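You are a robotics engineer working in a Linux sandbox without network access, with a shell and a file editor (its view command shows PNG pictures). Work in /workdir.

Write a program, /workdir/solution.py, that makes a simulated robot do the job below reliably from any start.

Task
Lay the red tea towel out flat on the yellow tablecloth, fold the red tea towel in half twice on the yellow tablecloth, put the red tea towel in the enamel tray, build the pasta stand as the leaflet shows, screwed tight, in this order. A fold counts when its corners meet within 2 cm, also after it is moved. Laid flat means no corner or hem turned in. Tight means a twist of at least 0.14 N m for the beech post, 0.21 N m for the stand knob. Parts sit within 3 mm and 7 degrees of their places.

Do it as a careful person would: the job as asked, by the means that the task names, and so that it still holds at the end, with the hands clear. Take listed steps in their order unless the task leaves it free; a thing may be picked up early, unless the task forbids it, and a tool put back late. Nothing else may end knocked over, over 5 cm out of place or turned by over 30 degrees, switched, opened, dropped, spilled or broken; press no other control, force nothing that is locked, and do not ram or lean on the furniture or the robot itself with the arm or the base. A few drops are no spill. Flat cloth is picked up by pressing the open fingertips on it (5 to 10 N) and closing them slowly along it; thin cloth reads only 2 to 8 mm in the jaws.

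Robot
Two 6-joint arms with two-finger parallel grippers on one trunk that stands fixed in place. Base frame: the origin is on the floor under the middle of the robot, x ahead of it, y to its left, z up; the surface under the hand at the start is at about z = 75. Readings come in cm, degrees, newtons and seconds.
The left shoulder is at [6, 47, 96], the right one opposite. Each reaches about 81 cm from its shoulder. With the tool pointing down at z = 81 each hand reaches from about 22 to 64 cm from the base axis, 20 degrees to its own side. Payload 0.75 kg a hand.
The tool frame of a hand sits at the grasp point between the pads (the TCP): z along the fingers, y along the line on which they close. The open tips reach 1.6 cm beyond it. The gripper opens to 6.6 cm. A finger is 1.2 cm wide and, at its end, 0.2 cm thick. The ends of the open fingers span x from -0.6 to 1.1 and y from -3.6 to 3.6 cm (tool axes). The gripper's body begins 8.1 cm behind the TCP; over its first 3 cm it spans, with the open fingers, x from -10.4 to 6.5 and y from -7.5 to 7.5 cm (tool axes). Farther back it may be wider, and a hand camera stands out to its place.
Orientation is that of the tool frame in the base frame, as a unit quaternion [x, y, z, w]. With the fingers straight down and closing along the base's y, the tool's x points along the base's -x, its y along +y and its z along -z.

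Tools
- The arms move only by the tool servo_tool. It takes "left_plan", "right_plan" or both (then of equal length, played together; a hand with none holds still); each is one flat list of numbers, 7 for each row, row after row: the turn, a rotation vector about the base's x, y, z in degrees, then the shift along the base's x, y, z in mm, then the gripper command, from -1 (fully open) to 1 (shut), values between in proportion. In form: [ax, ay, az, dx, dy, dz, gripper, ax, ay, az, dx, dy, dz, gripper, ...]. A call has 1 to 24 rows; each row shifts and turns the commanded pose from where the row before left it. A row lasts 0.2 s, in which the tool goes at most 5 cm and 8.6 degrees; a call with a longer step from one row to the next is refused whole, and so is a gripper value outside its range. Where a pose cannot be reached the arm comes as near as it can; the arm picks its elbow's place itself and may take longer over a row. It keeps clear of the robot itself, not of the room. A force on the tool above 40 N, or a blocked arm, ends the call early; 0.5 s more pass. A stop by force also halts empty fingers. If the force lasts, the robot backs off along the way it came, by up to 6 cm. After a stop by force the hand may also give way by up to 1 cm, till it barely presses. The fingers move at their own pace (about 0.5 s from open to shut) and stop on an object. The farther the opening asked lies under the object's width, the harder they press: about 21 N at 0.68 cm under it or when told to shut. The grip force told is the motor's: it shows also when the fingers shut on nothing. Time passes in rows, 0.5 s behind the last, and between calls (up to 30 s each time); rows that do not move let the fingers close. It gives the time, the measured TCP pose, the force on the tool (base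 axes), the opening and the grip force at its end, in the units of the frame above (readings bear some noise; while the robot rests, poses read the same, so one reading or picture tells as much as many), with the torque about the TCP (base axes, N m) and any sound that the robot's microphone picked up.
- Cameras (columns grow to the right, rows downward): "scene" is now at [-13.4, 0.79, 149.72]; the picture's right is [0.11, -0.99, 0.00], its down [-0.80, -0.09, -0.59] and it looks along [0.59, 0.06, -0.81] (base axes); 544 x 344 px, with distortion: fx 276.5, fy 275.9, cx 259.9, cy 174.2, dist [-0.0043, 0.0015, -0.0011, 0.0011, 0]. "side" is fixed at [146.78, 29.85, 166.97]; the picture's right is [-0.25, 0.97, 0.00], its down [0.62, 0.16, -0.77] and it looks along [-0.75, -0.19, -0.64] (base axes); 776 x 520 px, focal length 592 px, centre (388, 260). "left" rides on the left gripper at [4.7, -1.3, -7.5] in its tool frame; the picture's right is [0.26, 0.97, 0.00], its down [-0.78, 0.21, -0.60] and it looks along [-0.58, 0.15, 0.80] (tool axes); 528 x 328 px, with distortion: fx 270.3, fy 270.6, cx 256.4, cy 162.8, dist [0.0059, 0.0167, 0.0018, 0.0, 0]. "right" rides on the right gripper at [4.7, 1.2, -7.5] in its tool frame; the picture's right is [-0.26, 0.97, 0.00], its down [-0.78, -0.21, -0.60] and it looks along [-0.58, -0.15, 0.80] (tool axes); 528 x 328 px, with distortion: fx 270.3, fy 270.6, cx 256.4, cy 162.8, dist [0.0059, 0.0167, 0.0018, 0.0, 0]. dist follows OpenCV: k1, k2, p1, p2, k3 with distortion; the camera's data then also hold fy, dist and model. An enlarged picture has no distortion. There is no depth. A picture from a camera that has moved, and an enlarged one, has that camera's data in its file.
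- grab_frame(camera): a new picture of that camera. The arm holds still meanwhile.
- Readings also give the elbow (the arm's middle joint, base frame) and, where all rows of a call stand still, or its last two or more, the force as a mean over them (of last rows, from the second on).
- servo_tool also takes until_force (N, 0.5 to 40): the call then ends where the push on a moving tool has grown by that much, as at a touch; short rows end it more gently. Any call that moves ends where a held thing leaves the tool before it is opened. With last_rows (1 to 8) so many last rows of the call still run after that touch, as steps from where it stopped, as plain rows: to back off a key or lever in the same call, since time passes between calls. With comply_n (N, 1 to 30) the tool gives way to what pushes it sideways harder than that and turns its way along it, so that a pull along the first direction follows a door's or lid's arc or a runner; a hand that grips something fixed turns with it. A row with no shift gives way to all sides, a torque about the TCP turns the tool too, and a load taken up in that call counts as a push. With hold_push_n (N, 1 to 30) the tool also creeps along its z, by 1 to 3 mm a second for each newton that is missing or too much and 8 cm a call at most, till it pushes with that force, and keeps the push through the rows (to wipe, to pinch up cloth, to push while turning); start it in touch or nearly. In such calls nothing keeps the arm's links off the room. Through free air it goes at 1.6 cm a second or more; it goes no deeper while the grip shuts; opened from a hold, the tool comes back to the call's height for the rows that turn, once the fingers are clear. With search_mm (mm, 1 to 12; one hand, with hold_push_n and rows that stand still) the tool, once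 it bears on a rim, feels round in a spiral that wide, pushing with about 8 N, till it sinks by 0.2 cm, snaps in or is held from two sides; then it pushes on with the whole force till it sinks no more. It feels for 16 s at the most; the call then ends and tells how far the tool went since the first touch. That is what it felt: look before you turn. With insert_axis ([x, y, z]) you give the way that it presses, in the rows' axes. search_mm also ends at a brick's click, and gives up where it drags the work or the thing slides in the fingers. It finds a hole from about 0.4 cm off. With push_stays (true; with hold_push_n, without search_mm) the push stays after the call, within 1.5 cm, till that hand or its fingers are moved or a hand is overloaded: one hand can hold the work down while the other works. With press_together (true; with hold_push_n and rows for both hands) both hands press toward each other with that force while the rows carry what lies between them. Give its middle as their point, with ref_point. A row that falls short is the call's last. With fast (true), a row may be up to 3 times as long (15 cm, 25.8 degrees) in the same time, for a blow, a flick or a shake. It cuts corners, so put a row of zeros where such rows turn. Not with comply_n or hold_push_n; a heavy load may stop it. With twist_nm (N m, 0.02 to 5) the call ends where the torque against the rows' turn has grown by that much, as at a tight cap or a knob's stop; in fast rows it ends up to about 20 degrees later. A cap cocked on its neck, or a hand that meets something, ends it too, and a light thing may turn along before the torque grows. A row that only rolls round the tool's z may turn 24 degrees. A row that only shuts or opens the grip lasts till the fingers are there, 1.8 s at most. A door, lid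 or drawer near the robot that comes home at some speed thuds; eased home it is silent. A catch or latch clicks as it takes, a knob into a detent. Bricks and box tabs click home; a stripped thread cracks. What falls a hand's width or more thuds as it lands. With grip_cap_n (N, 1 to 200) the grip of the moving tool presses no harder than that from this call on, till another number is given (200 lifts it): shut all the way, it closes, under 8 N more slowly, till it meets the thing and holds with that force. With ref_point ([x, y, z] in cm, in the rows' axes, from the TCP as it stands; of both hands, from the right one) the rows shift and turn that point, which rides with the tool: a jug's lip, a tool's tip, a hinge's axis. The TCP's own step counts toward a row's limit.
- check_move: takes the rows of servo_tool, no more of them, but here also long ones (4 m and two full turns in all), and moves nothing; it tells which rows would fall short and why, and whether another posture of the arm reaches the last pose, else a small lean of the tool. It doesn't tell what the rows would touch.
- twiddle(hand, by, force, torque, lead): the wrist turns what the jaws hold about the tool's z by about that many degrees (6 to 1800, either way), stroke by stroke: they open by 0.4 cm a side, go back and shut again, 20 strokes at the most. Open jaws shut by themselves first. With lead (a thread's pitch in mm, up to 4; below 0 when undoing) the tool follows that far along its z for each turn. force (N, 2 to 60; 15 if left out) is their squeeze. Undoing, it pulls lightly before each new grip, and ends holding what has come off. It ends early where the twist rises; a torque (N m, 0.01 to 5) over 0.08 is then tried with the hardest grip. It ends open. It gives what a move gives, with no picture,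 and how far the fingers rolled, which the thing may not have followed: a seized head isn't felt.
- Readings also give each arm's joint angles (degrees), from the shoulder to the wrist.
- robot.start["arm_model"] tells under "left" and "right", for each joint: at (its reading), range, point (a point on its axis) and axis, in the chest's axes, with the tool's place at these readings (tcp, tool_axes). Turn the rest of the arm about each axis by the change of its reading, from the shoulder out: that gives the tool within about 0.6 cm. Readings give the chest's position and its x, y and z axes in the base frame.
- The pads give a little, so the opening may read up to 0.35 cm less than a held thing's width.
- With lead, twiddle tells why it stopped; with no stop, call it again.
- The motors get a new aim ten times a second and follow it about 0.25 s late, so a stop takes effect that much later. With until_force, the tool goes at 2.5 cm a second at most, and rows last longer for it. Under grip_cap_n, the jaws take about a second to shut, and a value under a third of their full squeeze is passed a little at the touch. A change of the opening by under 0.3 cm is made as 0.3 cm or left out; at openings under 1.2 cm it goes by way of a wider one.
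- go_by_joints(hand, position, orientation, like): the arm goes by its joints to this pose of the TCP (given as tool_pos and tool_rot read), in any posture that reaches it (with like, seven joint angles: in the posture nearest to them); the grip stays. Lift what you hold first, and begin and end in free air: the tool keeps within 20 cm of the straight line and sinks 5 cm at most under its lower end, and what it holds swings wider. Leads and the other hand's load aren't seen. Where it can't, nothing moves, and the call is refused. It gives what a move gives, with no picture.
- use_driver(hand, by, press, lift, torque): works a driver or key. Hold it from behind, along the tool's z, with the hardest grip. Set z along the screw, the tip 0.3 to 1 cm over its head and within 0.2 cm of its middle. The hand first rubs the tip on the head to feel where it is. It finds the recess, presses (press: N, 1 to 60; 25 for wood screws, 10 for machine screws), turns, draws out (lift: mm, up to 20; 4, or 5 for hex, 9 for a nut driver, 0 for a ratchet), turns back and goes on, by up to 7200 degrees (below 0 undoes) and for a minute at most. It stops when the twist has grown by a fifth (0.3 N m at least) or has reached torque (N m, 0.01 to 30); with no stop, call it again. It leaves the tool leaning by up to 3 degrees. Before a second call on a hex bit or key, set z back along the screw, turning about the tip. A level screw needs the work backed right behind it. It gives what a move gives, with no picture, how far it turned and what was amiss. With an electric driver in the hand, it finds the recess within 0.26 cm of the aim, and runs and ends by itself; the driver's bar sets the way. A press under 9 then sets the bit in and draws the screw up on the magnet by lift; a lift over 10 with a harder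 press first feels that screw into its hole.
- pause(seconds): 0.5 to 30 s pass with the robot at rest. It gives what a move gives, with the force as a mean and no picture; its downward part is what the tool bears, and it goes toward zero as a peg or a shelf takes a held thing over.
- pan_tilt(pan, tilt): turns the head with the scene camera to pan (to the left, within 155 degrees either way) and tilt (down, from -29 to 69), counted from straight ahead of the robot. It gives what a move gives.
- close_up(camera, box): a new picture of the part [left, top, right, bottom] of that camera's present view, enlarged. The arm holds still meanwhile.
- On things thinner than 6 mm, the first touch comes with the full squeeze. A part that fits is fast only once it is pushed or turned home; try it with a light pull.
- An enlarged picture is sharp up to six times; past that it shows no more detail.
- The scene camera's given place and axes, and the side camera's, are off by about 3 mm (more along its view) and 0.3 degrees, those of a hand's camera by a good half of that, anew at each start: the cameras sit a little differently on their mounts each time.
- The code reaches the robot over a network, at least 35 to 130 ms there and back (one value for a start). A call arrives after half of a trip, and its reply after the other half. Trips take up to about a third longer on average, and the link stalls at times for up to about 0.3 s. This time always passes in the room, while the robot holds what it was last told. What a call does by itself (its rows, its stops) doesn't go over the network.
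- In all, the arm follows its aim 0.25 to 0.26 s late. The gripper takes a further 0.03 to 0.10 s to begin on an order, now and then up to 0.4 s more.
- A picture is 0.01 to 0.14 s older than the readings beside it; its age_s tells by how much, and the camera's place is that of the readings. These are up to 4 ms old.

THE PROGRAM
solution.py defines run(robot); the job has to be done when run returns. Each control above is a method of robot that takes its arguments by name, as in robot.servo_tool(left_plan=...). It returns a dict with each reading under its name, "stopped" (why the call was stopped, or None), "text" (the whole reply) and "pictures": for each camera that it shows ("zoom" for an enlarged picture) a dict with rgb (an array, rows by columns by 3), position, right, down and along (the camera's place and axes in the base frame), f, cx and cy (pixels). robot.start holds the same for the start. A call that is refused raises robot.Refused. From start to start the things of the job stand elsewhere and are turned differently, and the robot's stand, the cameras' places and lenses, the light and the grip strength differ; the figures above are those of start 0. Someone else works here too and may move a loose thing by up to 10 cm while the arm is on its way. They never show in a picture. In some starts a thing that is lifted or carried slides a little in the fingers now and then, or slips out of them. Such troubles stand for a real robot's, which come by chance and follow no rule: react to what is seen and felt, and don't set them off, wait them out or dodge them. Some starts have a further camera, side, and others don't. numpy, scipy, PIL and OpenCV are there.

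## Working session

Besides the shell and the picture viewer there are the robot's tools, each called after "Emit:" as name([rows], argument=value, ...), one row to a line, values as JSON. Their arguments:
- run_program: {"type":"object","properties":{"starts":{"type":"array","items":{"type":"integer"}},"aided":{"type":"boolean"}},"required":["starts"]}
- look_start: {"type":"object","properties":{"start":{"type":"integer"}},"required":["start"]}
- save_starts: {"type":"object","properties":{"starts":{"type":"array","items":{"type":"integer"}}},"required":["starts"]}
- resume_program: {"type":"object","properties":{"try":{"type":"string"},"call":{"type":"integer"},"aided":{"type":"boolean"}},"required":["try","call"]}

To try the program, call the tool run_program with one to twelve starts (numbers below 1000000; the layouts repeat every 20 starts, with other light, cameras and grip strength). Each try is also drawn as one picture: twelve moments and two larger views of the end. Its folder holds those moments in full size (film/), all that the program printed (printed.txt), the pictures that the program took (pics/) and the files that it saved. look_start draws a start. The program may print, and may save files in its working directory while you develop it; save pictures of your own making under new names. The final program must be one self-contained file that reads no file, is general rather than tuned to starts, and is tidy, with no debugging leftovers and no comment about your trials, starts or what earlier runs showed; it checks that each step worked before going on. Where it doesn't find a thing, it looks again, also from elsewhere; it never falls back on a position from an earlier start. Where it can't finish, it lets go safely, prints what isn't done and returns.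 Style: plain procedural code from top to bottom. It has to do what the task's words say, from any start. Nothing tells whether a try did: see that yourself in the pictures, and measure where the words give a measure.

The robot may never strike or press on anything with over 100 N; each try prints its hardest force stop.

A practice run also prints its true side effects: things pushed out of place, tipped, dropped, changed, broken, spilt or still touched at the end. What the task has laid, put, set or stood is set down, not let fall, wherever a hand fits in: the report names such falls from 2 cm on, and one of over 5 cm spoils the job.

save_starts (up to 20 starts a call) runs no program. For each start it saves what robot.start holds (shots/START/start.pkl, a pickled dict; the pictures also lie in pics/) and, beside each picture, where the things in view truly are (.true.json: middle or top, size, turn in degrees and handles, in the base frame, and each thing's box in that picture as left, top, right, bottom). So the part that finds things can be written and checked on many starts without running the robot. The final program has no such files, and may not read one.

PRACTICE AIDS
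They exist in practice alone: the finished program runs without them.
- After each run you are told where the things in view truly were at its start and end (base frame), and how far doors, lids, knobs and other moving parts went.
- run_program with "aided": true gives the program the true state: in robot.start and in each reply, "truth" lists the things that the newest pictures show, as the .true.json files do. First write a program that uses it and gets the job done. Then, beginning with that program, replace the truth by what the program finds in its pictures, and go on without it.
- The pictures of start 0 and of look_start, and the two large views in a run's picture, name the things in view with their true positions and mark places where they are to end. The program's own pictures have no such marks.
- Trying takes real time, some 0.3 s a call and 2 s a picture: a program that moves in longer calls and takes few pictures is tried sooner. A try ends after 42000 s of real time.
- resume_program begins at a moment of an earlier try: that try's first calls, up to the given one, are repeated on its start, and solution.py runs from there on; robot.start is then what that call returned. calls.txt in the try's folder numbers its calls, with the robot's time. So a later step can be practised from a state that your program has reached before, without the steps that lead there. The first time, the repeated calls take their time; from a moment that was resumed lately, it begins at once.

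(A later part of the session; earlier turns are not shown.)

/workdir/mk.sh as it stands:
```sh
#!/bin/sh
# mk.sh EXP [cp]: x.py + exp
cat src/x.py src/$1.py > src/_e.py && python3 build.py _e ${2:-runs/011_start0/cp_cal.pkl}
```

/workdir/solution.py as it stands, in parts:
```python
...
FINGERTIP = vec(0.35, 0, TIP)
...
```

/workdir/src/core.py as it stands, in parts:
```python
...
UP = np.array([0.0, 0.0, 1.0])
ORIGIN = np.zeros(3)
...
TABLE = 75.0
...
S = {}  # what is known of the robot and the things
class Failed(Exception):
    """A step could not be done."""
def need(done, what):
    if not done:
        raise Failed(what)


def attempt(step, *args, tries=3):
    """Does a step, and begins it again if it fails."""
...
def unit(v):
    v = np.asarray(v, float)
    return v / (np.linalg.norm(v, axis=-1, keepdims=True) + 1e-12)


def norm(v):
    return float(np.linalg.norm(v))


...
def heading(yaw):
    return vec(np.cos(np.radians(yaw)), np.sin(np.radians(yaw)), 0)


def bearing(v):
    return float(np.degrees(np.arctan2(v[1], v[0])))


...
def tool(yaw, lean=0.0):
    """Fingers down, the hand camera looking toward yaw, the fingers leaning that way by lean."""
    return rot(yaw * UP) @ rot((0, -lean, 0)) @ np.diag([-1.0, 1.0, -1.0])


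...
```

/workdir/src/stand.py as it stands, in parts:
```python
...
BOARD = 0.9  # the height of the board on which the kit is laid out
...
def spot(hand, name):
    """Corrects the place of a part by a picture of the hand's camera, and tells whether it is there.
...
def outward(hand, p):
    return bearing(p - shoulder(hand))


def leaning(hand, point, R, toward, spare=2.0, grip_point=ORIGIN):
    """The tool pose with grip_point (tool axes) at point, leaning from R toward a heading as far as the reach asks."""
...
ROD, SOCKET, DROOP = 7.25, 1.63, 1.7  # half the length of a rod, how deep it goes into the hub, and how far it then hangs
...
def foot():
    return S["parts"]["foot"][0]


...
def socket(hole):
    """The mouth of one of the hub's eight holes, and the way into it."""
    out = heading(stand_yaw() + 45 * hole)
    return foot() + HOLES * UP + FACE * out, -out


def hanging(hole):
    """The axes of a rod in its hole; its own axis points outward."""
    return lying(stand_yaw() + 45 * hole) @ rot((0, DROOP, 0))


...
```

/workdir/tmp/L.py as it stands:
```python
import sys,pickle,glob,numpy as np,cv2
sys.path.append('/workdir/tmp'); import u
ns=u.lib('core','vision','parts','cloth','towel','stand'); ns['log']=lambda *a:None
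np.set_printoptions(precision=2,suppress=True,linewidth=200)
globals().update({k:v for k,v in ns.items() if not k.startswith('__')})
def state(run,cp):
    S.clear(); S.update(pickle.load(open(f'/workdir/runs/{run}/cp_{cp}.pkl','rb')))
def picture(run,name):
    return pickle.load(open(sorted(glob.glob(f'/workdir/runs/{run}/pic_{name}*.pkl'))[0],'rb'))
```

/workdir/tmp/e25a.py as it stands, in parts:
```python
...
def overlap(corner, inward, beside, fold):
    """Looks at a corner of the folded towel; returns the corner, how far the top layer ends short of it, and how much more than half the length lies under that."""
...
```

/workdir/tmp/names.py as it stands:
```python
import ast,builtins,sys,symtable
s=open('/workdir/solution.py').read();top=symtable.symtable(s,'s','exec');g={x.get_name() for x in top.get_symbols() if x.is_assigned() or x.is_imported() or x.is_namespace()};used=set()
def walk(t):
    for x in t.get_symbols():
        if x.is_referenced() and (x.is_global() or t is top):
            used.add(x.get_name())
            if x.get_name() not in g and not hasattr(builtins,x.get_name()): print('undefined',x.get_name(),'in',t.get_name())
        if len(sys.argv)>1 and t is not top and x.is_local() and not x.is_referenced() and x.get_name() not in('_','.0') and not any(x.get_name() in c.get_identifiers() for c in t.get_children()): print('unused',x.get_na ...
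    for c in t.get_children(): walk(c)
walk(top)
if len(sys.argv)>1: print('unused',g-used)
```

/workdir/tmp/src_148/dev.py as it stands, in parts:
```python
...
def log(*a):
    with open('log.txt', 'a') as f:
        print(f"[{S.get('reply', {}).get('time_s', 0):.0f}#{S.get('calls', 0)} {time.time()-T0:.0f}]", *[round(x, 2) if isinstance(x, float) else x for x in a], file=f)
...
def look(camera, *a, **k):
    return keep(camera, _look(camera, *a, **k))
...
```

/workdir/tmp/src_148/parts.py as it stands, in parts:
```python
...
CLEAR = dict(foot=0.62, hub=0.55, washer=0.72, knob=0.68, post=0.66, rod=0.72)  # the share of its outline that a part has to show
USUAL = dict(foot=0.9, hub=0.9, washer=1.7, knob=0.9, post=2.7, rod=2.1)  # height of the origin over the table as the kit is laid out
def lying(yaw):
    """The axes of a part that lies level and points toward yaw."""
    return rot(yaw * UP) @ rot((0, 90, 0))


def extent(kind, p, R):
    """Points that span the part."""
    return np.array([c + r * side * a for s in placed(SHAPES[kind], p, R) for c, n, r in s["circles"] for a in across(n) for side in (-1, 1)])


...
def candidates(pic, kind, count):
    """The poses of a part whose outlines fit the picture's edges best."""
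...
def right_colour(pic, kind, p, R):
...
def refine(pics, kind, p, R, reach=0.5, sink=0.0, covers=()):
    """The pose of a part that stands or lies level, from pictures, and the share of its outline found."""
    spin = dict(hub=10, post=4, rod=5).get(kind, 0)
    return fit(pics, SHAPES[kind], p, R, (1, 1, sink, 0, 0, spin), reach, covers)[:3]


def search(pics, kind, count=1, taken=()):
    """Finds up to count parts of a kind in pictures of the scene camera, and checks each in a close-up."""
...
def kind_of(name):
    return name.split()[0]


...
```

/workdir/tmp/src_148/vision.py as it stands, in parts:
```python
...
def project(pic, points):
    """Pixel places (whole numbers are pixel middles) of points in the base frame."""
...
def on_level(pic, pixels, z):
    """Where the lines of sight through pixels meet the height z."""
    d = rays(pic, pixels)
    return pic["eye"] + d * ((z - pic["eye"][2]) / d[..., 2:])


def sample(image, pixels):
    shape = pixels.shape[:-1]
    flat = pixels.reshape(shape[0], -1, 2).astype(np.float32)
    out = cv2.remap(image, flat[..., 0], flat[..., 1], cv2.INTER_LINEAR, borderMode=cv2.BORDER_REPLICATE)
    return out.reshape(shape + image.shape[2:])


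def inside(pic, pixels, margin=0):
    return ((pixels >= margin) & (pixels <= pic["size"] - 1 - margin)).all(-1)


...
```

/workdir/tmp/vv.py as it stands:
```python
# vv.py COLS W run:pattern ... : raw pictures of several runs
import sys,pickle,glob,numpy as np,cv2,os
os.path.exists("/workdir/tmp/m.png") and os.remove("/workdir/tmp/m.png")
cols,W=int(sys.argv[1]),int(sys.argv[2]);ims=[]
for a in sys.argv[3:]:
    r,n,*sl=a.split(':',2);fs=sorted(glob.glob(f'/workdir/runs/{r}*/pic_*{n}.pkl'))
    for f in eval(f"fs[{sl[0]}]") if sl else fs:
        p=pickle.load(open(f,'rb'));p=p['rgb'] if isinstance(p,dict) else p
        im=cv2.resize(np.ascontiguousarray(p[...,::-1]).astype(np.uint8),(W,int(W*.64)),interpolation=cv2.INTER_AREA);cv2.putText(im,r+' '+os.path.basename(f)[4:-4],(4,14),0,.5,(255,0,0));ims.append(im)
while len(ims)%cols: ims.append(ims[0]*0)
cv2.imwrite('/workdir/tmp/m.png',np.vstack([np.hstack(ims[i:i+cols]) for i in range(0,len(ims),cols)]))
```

```bash
cd /workdir && grep -n -A3 "^SPOTS" src/parts.py; grep -n "^BEYOND" src/parts.py; cd tmp; python3 - <<'E'
from L import *
import L
ns['right_colour']=lambda *a:True
for r,ns_ in (('156_start258',('1140',)),('156_start247',('1104','1105'))):
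    state(r,'failed')
    for n in ns_:
        pic=picture(r,n)
        for p,R,s in candidates(pic,'rod',8)[4*('258' in r):][:4]:
            f=refine([pic],'rod',p,R); q,A=f[:2]
            c=[sample(pic['rgb'],project(pic,q+np.outer((-5,-2,2,5),A[:,2])+o*unit(np.cross(A[:,2],q-pic['eye'])))[:,None])[:,0].mean(0).astype(int) for o in (-.3,0,.3)]
            e=pic['eye']; sh=[refine([pic],'rod',e+(p-e)*(z-e[2])/(p[2]-e[2]),R)[2] for z in (76.4,75.5)]
            print(r[-3:],n,'(%.0f %.0f %.0f %.2f %.2f)'%(p[0],p[1],bearing(R[:,2]),s,f[2]),np.round(sh,2),*c)
E
```

```text
22:SPOTS = dict(  # points on each part whose colour tells it from other things
23-    foot=[4 * heading(45 * k) + 2 * UP for k in range(8)], hub=[1.7 * heading(45 * k) + 2.2 * UP for k in range(8)],
24-    washer=[0.85 * heading(45 * k) + 0.4 * UP for k in range(8)], knob=[0.9 * heading(45 * k) + 2.3 * UP for k in range(8)],
25-    post=[z * UP for z in range(2, 18, 2)], rod=[z * UP for z in np.linspace(-6, 6, 8)])
20:BEYOND = dict(post=stack((-4, -0.3, 1.1, (0, 0)), (20.3, 24, 1.1, (0, 0))),  # where the sides of a long part must have ended
258 1140 (36 -28 3 0.86 0.80) [0.8  0.78] [254 249 216] [245 213 152] [207 160  99]
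258 1140 (47 4 51 0.80 0.70) [0.69 0.72] [148 105  59] [84 60 35] [96 75 51]
258 1140 (25 5 90 0.68 0.70) [0.72 0.72] [40 26  8] [103  88  59] [123 102  57]
258 1140 (50 23 21 0.67 0.78) [0.77 0.77] [211 170 106] [207 163 101] [194 146  89]
247 1104 (49 3 48 0.81 0.75) [0.77 0.77] [133  80  38] [84 50 26] [80 56 35]
247 1104 (48 8 42 0.79 0.70) [0.71 0.71] [189 153 104] [238 196 137] [183 128  74]
247 1104 (67 15 105 0.66 0.43) [0.46 0.5 ] [219 171 113] [196 145  90] [156 111  57]
247 1104 (48 22 15 0.64 0.61) [0.59 0.8 ] [212 165 109] [186 131  78] [152  98  54]
247 1105 (36 44 0 0.82 0.41) [0.39 0.39] [173 150 129] [141 118 101] [146 100  89]
247 1105 (48 8 36 0.81 0.77) [0.74 0.77] [206 156  98] [150 100  54] [109  71  39]
247 1105 (70 39 63 0.78 0.74) [0.73 0.73] [182 124  70] [147  94  50] [133  88  42]
247 1105 (47 23 21 0.75 0.77) [0.77 0.75] [176 116  64] [140  88  47] [128  81  43]
```

```bash
cd /workdir && sed -n 50,61p src/parts.py; python3 - <<'E'
import sys; sys.path.append('tmp'); from ed import F
with F('parts') as f:
    f.rep("np.ones((9, 9))","np.ones((3, 3) if kind == \"rod\" else (9, 9))")
    f.rep("p, R, share = refine([view], kind, p, R)","p, R, share = refine([view], kind, p, R, 0.25 if kind == \"rod\" else 0.5)")
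E
cd tmp; python3 - <<'E'
from L import *
for r,ns_ in (('156_start258',('1140','1141')),('156_start247',('1104','1105','1084'))):
    state(r,'failed')
    for n in ns_:
        pic=picture(r,n)
        print(r,n,*['(%.0f %.0f %.0f %.2f %.2f %d)'%(p[0],p[1],bearing(R[:,2]),s,(f:=refine([pic],'rod',p,R,.25))[2],right_colour(pic,'rod',*f[:2])) for p,R,s in candidates(pic,'rod',9)])
E
```

```text
    return [(max(corners[:, k].min(), low), min(corners[:, k].max(), high)) for k, (low, high) in enumerate(((15, 80), (-50, 78)))]


def candidates(pic, kind, count):
    """The poses of a part whose outlines fit the picture's edges best."""
    z, cell = TABLE + USUAL[kind], dict(post=0.25, foot=0.25, rod=0.17).get(kind, 0.14)
    level = z + SPOTS[kind][0][2] * (kind not in LYING)
    rgb, points, shown = top_view(pic, level, cell, seen_area(pic, level))
    gx, gy = slopes(dict(rgb=rgb), 1.3)
    field = ((gy + 1j * gx) ** 2).sum(-1) * shown
    field /= abs(field) + 0.04
    middle = at_height(points[shown].mean(0), z)
156_start258 1140 (36 -16 3 0.97 0.74 1) (36 -13 3 0.97 0.79 1) (36 -24 3 0.93 0.71 1) (36 -20 3 0.92 0.71 1) (36 -28 3 0.86 0.80 1) (48 4 48 0.76 0.77 1) (50 23 21 0.67 0.78 1) (25 7 90 0.62 0.63 1) (21 8 87 0.60 0.75 1)
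156_start258 1141 (28 55 90 0.74 0.71 1) (50 23 21 0.73 0.78 1) (26 56 84 0.62 0.57 1) (37 45 165 0.62 0.41 0)
156_start247 1104 (48 8 42 0.79 0.71 1) (49 2 48 0.77 0.66 1) (67 15 105 0.66 0.48 1) (48 22 15 0.64 0.66 1) (25 3 90 0.60 0.74 1) (26 -23 93 0.59 0.67 1) (21 -36 93 0.58 0.75 1) (34 11 3 0.57 0.46 1)
156_start247 1105 (36 44 0 0.82 0.39 1) (48 8 36 0.81 0.77 0) (54 24 18 0.68 0.83 1) (52 49 87 0.67 0.70 1) (35 39 168 0.63 0.47 0) (60 41 108 0.62 0.51 1) (67 14 102 0.60 0.48 1)
156_start247 1084 (32 -9 9 0.91 0.70 1) (48 8 42 0.78 0.71 1) (67 15 105 0.66 0.43 1) (26 -17 87 0.65 0.84 1) (48 22 15 0.64 0.64 1) (25 3 93 0.61 0.73 1) (21 -36 93 0.59 0.75 1) (35 3 87 0.57 0.73 1)
```

```bash
cd /workdir/tmp; python3 - <<'E'
from L import *
r='156_start247'; state(r,'failed')
cs=candidates(picture(r,'1104'),'rod',3)[:2]+candidates(picture(r,'1105'),'rod',3)[1:2]+candidates(picture(r,'1084'),'rod',3)[:1]
for n in ('1086','1106','1107','1108','1109'):
    v=picture(r,n)
    for p,R,s in cs:
        if inside(v,project(v,extent('rod',p,R)),8).all():
            e=v['eye']
            print(n,p,round(bearing(R[:,2])),*['%.2f %d|'%((f:=refine([v],'rod',e+(p-e)*(z-e[2])/(p[2]-e[2]),R,k))[2],right_colour(v,'rod',*f[:2])) for z in (77.1,76.4) for k in (.25,.5)])
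E
python3 vv.py 4 330 156_start247:1106_scene 156_start247:1107_scene 156_start247:1108_scene 156_start247:1109_scene
```

```text
1086 [31.66 -8.52 77.1 ] 9 0.93 1| 0.93 1| 0.94 1| 0.94 1|
1107 [48.49  7.63 77.1 ] 42 0.90 1| 0.89 1| 0.90 1| 0.90 1|
1107 [49.34  2.02 77.1 ] 48 0.87 1| 0.87 1| 0.89 1| 0.89 1|
1107 [48.32  8.25 77.1 ] 36 0.65 0| 0.66 0| 0.65 0| 0.63 0|
```

View /workdir/tmp/m.png

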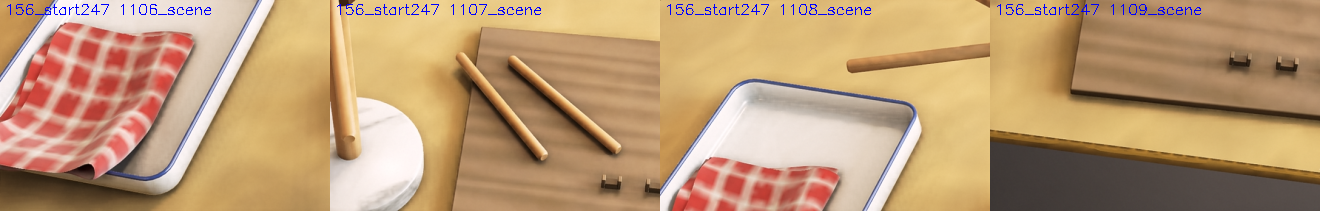

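```bash
cd /workdir && python3 - <<'E'
import sys; sys.path.append('tmp'); from ed import F
with F('parts') as f:
    f.fn('search','''def search(pics, kind, count=1, taken=()):
    """Finds up to count parts of a kind in pictures of the scene camera, other than at the taken poses, and checks each in a close-up."""
    hopes = [c for pic in pics for c in candidates(pic, kind, count + len(taken) + 4) if not any(overlap(kind, c, t) for t in taken)]
    found, views = [], []
    for p, R, score in sorted(hopes, key=lambda c: -c[2])[:count + 6]:
        if len(found) == count and score + 0.95 < found[-1][2] or any(overlap(kind, (p, R), f) for f in found):
            continue
        points = extent(kind, p, R)
        view = next((v for v in views if inside(v, project(v, points), 8).all()), None) or look("scene", points, 3)
        views.append(view)
        p, R, share = refine([view], kind, p, R)
        if share > CLEAR[kind] and right_colour(view, kind, p, R):
            found = sorted(found + [(p, R, score + share)], key=lambda f: -f[2])[:count]
    return [f[:2] for f in found]
''')
with F('stand') as f:
    f.rep('''        in_hub = [(on_level(pics[0], project(pics[0], socket(hole)[0] + 6 * hanging(hole)[:, 2]), TABLE + USUAL[kind]), hanging(hole)) for hole in S["filled"]]
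        found = search(pics, kind, 1, others + in_hub) or search(pics, kind, 1, in_hub)
''','''        false = lookalikes(pics[0]) * (kind == "rod") + S["misled"].get(kind, []) * (pan is None)
        found = search(pics, kind, 1, others + false) or search(pics, kind, 1, false)
''')
    f.rep('''def find(name):''','''def lookalikes(pic):
    """The poses of lying rods that would look like the stand's post and the rods in its hub."""
    spans = [foot() + np.outer((z, z + 8), UP) for z in (3, 8, 13) if S["built"]]
    spans += [socket(hole)[0] + np.outer((0, 12), hanging(hole)[:, 2]) for hole in S["filled"]]
    return [((a + b) / 2, lying(bearing(b - a))) for a, b in (on_level(pic, project(pic, span), TABLE + USUAL["rod"]) for span in spans)]


def forget(name):
    """Gives up a place at which a part has been expected in vain."""
    S["misled"].setdefault(kind_of(name), []).append(S["parts"].pop(name))


def find(name):''')
    f.rep('''    there = spot(hand, name)
    at, turned = S["parts"].pop(name)
    need(there, f"the {kind_of(name)} is not where it was")
''','''    if not spot(hand, name):
        forget(name)
        raise Failed(f"the {kind_of(name)} is not where it was")
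    at, turned = S["parts"].pop(name)
''')
    f.rep('''    raise Failed("a rod lies out of reach")''','''    forget(name)
    raise Failed("a rod lies out of reach")''')
    f.rep("fits.append((share - 0.15 * norm(seen - start), share, seen, axes))","share -= 0.15 * (kind == \"rod\" and not right_colour(pic, kind, seen, axes))  # its shadow has the same outline\n                fits.append((share - 0.15 * norm(seen - start), share, seen, axes))")
    f.rep("attempt(insert_rod, hole, tries=6)","attempt(insert_rod, hole, tries=10)")
    f.rep("attempt(mount, name, tries=4)","attempt(mount, name, tries=6)")
    f.rep('attempt(mount, "post", tries=4)','attempt(mount, "post", tries=6)')
    f.rep('attempt(move_foot, S["site"])','attempt(move_foot, S["site"], tries=5)')
    f.rep('''        return leaning("right", p + height * UP, tool(outward("right", p), lean), outward("right", p), 1.0, FINGERTIP)''','''        past = 0.25 * (heading(outward("right", p)) - UP * (p[2] > TABLE + BOARD + 0.4)) * (name == "washer")  # slanted fingers hold it only past its middle
        return leaning("right", p + height * UP + past, tool(outward("right", p), lean), outward("right", p), 1.0, FINGERTIP)''')
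E
grep -n "strays" src/core.py src/x.py src/dev.py | cut -c1-220
```

```text
src/core.py:164:             built=[], filled=[], strays=set())
src/dev.py:33:    S.setdefault('held', {}); S.setdefault('built', []); S.setdefault('filled', []); S.setdefault('strays', set()); S.setdefault('aim', {h: forward(h, S['q'][h] + S['slack'][h])[1] for h in HANDS})
```

```bash
cd /workdir && sed -i 's/built=\[\], filled=\[\], strays=set())/built=[], filled=[], strays=set(), misled={})/' src/core.py && sed -i "s/S.setdefault('strays', set());/S.setdefault('strays', set()); S.setdefault('misled', {});/" src/dev.py && cat > tmp/fd.py <<'E'
import sys,glob,re,numpy as np
np.set_printoptions(precision=2,suppress=True)
G,B=[],[]
for run in sys.argv[1:]:
  for d in sorted(glob.glob(f'runs/{run}_*')):
    cur=[]
    for l in list(open(d+'/log.txt'))+['']:
        if '  feed ' in l: cur.append([float(x) for x in l.split('feed')[1].split()])
        elif cur and 'stopped' not in l:
            a=np.array(cur); cur=[]; k=np.argmin(abs(a[:,0]+0.1)); ok=a[-1,0]-a[-1,5]>0.9
            (G if ok else B).append(a[k,:3])
            if not ok: print(d[-3:],*['(%.2f %.2f %.2f)'%tuple(r[:3]) for r in a[-4:]])
G=np.array(G); print(len(G),len(B),'good lat',np.percentile(G[:,1],(0,10,50,90,100)),'vert',np.percentile(G[:,2],(0,10,50,90,100)))
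E
python3 tmp/fd.py 156
```

```text
240 (-0.57 -0.11 -0.20) (-0.19 -0.05 0.02) (-0.03 0.14 0.02) (0.31 0.12 -0.15)
240 (-0.62 -0.02 -0.06) (-0.34 0.20 -0.09) (-0.00 0.25 0.04) (0.29 0.20 -0.01)
243 (-0.68 -0.16 0.04) (-0.30 0.05 -0.12) (0.08 0.09 0.08) (0.31 0.08 0.08)
246 (-0.77 -0.08 -0.03) (-0.48 -0.15 -0.03) (-0.06 0.15 -0.05) (0.20 0.18 -0.01)
247 (-0.61 -0.00 0.01) (-0.29 -0.05 -0.05) (-0.02 0.03 -0.15) (0.26 0.08 -0.25)
247 (-0.72 0.11 -0.05) (-0.43 -0.06 -0.09) (-0.00 0.13 0.07) (0.14 0.12 0.00)
247 (-0.57 0.09 0.01) (-0.16 0.13 0.09) (0.17 -0.11 -0.03) (0.43 -0.12 0.01)
248 (-0.81 -0.06 -0.03) (-0.39 -0.13 -0.03) (-0.02 0.19 -0.04) (0.22 0.24 -0.10)
248 (-0.68 0.03 -0.05) (-0.35 0.12 -0.09) (-0.01 0.16 -0.03) (0.27 0.15 -0.22)
249 (-0.64 0.27 0.04) (-0.29 -0.15 0.12) (-0.03 0.09 -0.10) (0.31 0.05 -0.13)
249 (-0.77 -0.04 -0.05) (-0.44 -0.04 0.07) (-0.09 -0.03 -0.16) (0.09 -0.01 -0.11)
249 (-0.72 -0.07 -0.02) (-0.37 -0.01 -0.05) (-0.05 0.24 0.01) (0.11 0.22 0.03)
249 (-1.49 0.01 -0.01) (-1.06 0.03 -0.05) (-0.72 0.08 -0.04) (-0.34 -0.29 0.03)
251 (-0.58 0.09 -0.06) (-0.26 -0.12 -0.10) (0.08 -0.27 0.03) (0.27 -0.28 -0.04)
251 (-0.75 0.05 0.20) (-0.38 0.12 -0.01) (-0.07 0.09 -0.04) (0.24 0.09 -0.03)
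258 (-0.51 0.13 0.07) (-0.17 0.09 0.02) (0.13 -0.16 -0.12) (0.40 -0.23 -0.06)
64 16 good lat [-0.16 -0.1  -0.01  0.09  0.14] vert [-0.14 -0.11 -0.01  0.07  0.11]
```

```bash
cd /workdir && python3 - <<'E'
import glob,numpy as np
np.set_printoptions(precision=2,suppress=True)
P=[]
for d in sorted(glob.glob('runs/15[56]_*')):
    cur=[]
    for l in list(open(d+'/log.txt'))+['']:
        if '  feed ' in l: cur.append([float(x) for x in l.split('feed')[1].split()])
        elif cur and 'stopped' not in l:
            a=np.array(cur); cur=[]
            P+=[np.r_[a[k-1,:3],a[k,:3],a[k+1,:3]] for k in range(1,len(a)-1) if a[k+1,0]<0.05 and a[k,0]<-0.1]
P=np.array(P); print(len(P))
for j in (1,2):
    A=np.c_[P[:,3+j],P[:,j],np.ones(len(P))]; c=np.linalg.lstsq(A,P[:,6+j],rcond=None)[0]; print(c,P[:,6+j].std(),(P[:,6+j]-A@c).std())
    for lo,hi in ((0,.03),(.03,.07),(.07,.12),(.12,.2),(.2,1)):
        m=(abs(P[:,3+j])>=lo)&(abs(P[:,3+j])<hi); y=P[m,6+j]*np.sign(P[m,3+j]+1e-9); print('  ',lo,m.sum(),y.mean().round(2),y.std().round(2))
E
```

```text
603
[-0.14 -0.13  0.01] 0.0835552781499118 0.08126523112424108
   0 159 0.0 0.06
   0.03 194 0.02 0.07
   0.07 142 -0.02 0.11
   0.12 94 -0.04 0.09
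   0.2 14 -0.0 0.12
[-0.45 -0.13 -0.03] 0.07256990868101847 0.06443553042988984
   0 162 -0.01 0.07
   0.03 214 -0.01 0.07
   0.07 151 -0.03 0.07
   0.12 68 -0.06 0.06
   0.2 8 -0.05 0.09
```

```bash
cd /workdir && python3 - <<'E'
import sys; sys.path.append('tmp'); from ed import F
with F('stand') as f:
    f.rep('''    for _ in range(16):
        (depth, off), axis''','''    for _ in range(32):
        (depth, off), axis''')
    f.rep(" or -0.45 < depth < -0.1 and norm(off) > 0.22 or not holds"," or not holds")
    f.rep('''        kept, step = off * (depth > -0.1), 0.7 if 0.3 < depth < SOCKET - 0.6 else 0.35
''','''        kept, step = off if depth > -0.1 else off * (0.15, 0.15, 0.3) + 0.025 * UP, 0.7 if 0.3 < depth < SOCKET - 0.6 else 0.35
        if abs(depth) < 0.2 and norm(off) > 0.125:  # it would meet the rim
            kept, step = ORIGIN, -1.05
''')
E
python3 tmp/names.py | grep undefined | grep -v 'in top'; ./mk.sh t6 && python3 tmp/d4.py 0 0 2>&1 | tail -3 | cut -c1-200; cat build.py | head -60
```

```text
call 52
[49.8  67.82 75.7 ]
[64.24 31.62 78.7 ]
[61.24 28.62 78.7 ]
import sys,zlib,base64,pickle,os,ast,collections
# build.py [exp [checkpoint.pkl]]; without arguments the final, stripped program
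parts=['core','vision','parts','cloth','towel','stand','main']
s=''.join(open(f'src/{p}.py').read() for p in parts if os.path.exists(f'src/{p}.py'))
names=[n for b in ast.parse(s).body for n in ([b.name] if hasattr(b,'name') else [x.id for t in b.targets for x in ast.walk(t) if isinstance(x,ast.Name)] if isinstance(b,ast.Assign) else [])]
dup=[n for n,c in collections.Counter(names).items() if c>1]; assert not dup,dup
DEBUG=set('log hs sz sv tp tw errs text text2 checkpoint peek keep dump'.split())
def strip(s):
    lines=s.split('\n'); drop=set(); kept=set()
    for n in ast.walk(ast.parse(s)):
        if isinstance(n,ast.stmt):
            dbg=isinstance(n,ast.Expr) and isinstance(n.value,ast.Call) and getattr(n.value.func,'id','') in DEBUG or ast.unparse(n)=="S['span'] = span"
            if dbg:
                drop|=set(range(n.lineno,n.end_lineno+1))
                for c in ast.walk(n):
                    if isinstance(c,ast.Call) and getattr(c.func,'id','') in ('call','look','move','shift','follow','grip','roll'): print('ACTION in debug line',n.lineno,lines[n.lineno-1])
            else: kept.add(n.lineno)
    assert not drop&kept,[lines[k-1] for k in drop&kept]
    s='\n'.join(l for k,l in enumerate(lines,1) if k not in drop)
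    left=[n.lineno for n in ast.walk(ast.parse(s)) if isinstance(n,ast.Call) and getattr(n.func,'id','') in DEBUG]
    assert not left,[s.split('\n')[k-1] for k in left]
    return s
if len(sys.argv)>1:
    st=''
    if len(sys.argv)>2:
        raw=open(sys.argv[2],'rb').read();st=base64.b64encode(zlib.compress(raw)).decode();print('call',pickle.loads(raw)['calls'])
    s+=open('src/dev.py').read()+f'STATE={st!r}\n'+open(f'src/{sys.argv[1]}.py').read()
else: s=strip(s); print(s.count('\n'),'lines')
open('solution.py','w').write(s);compile(s,'solution.py','exec')
```

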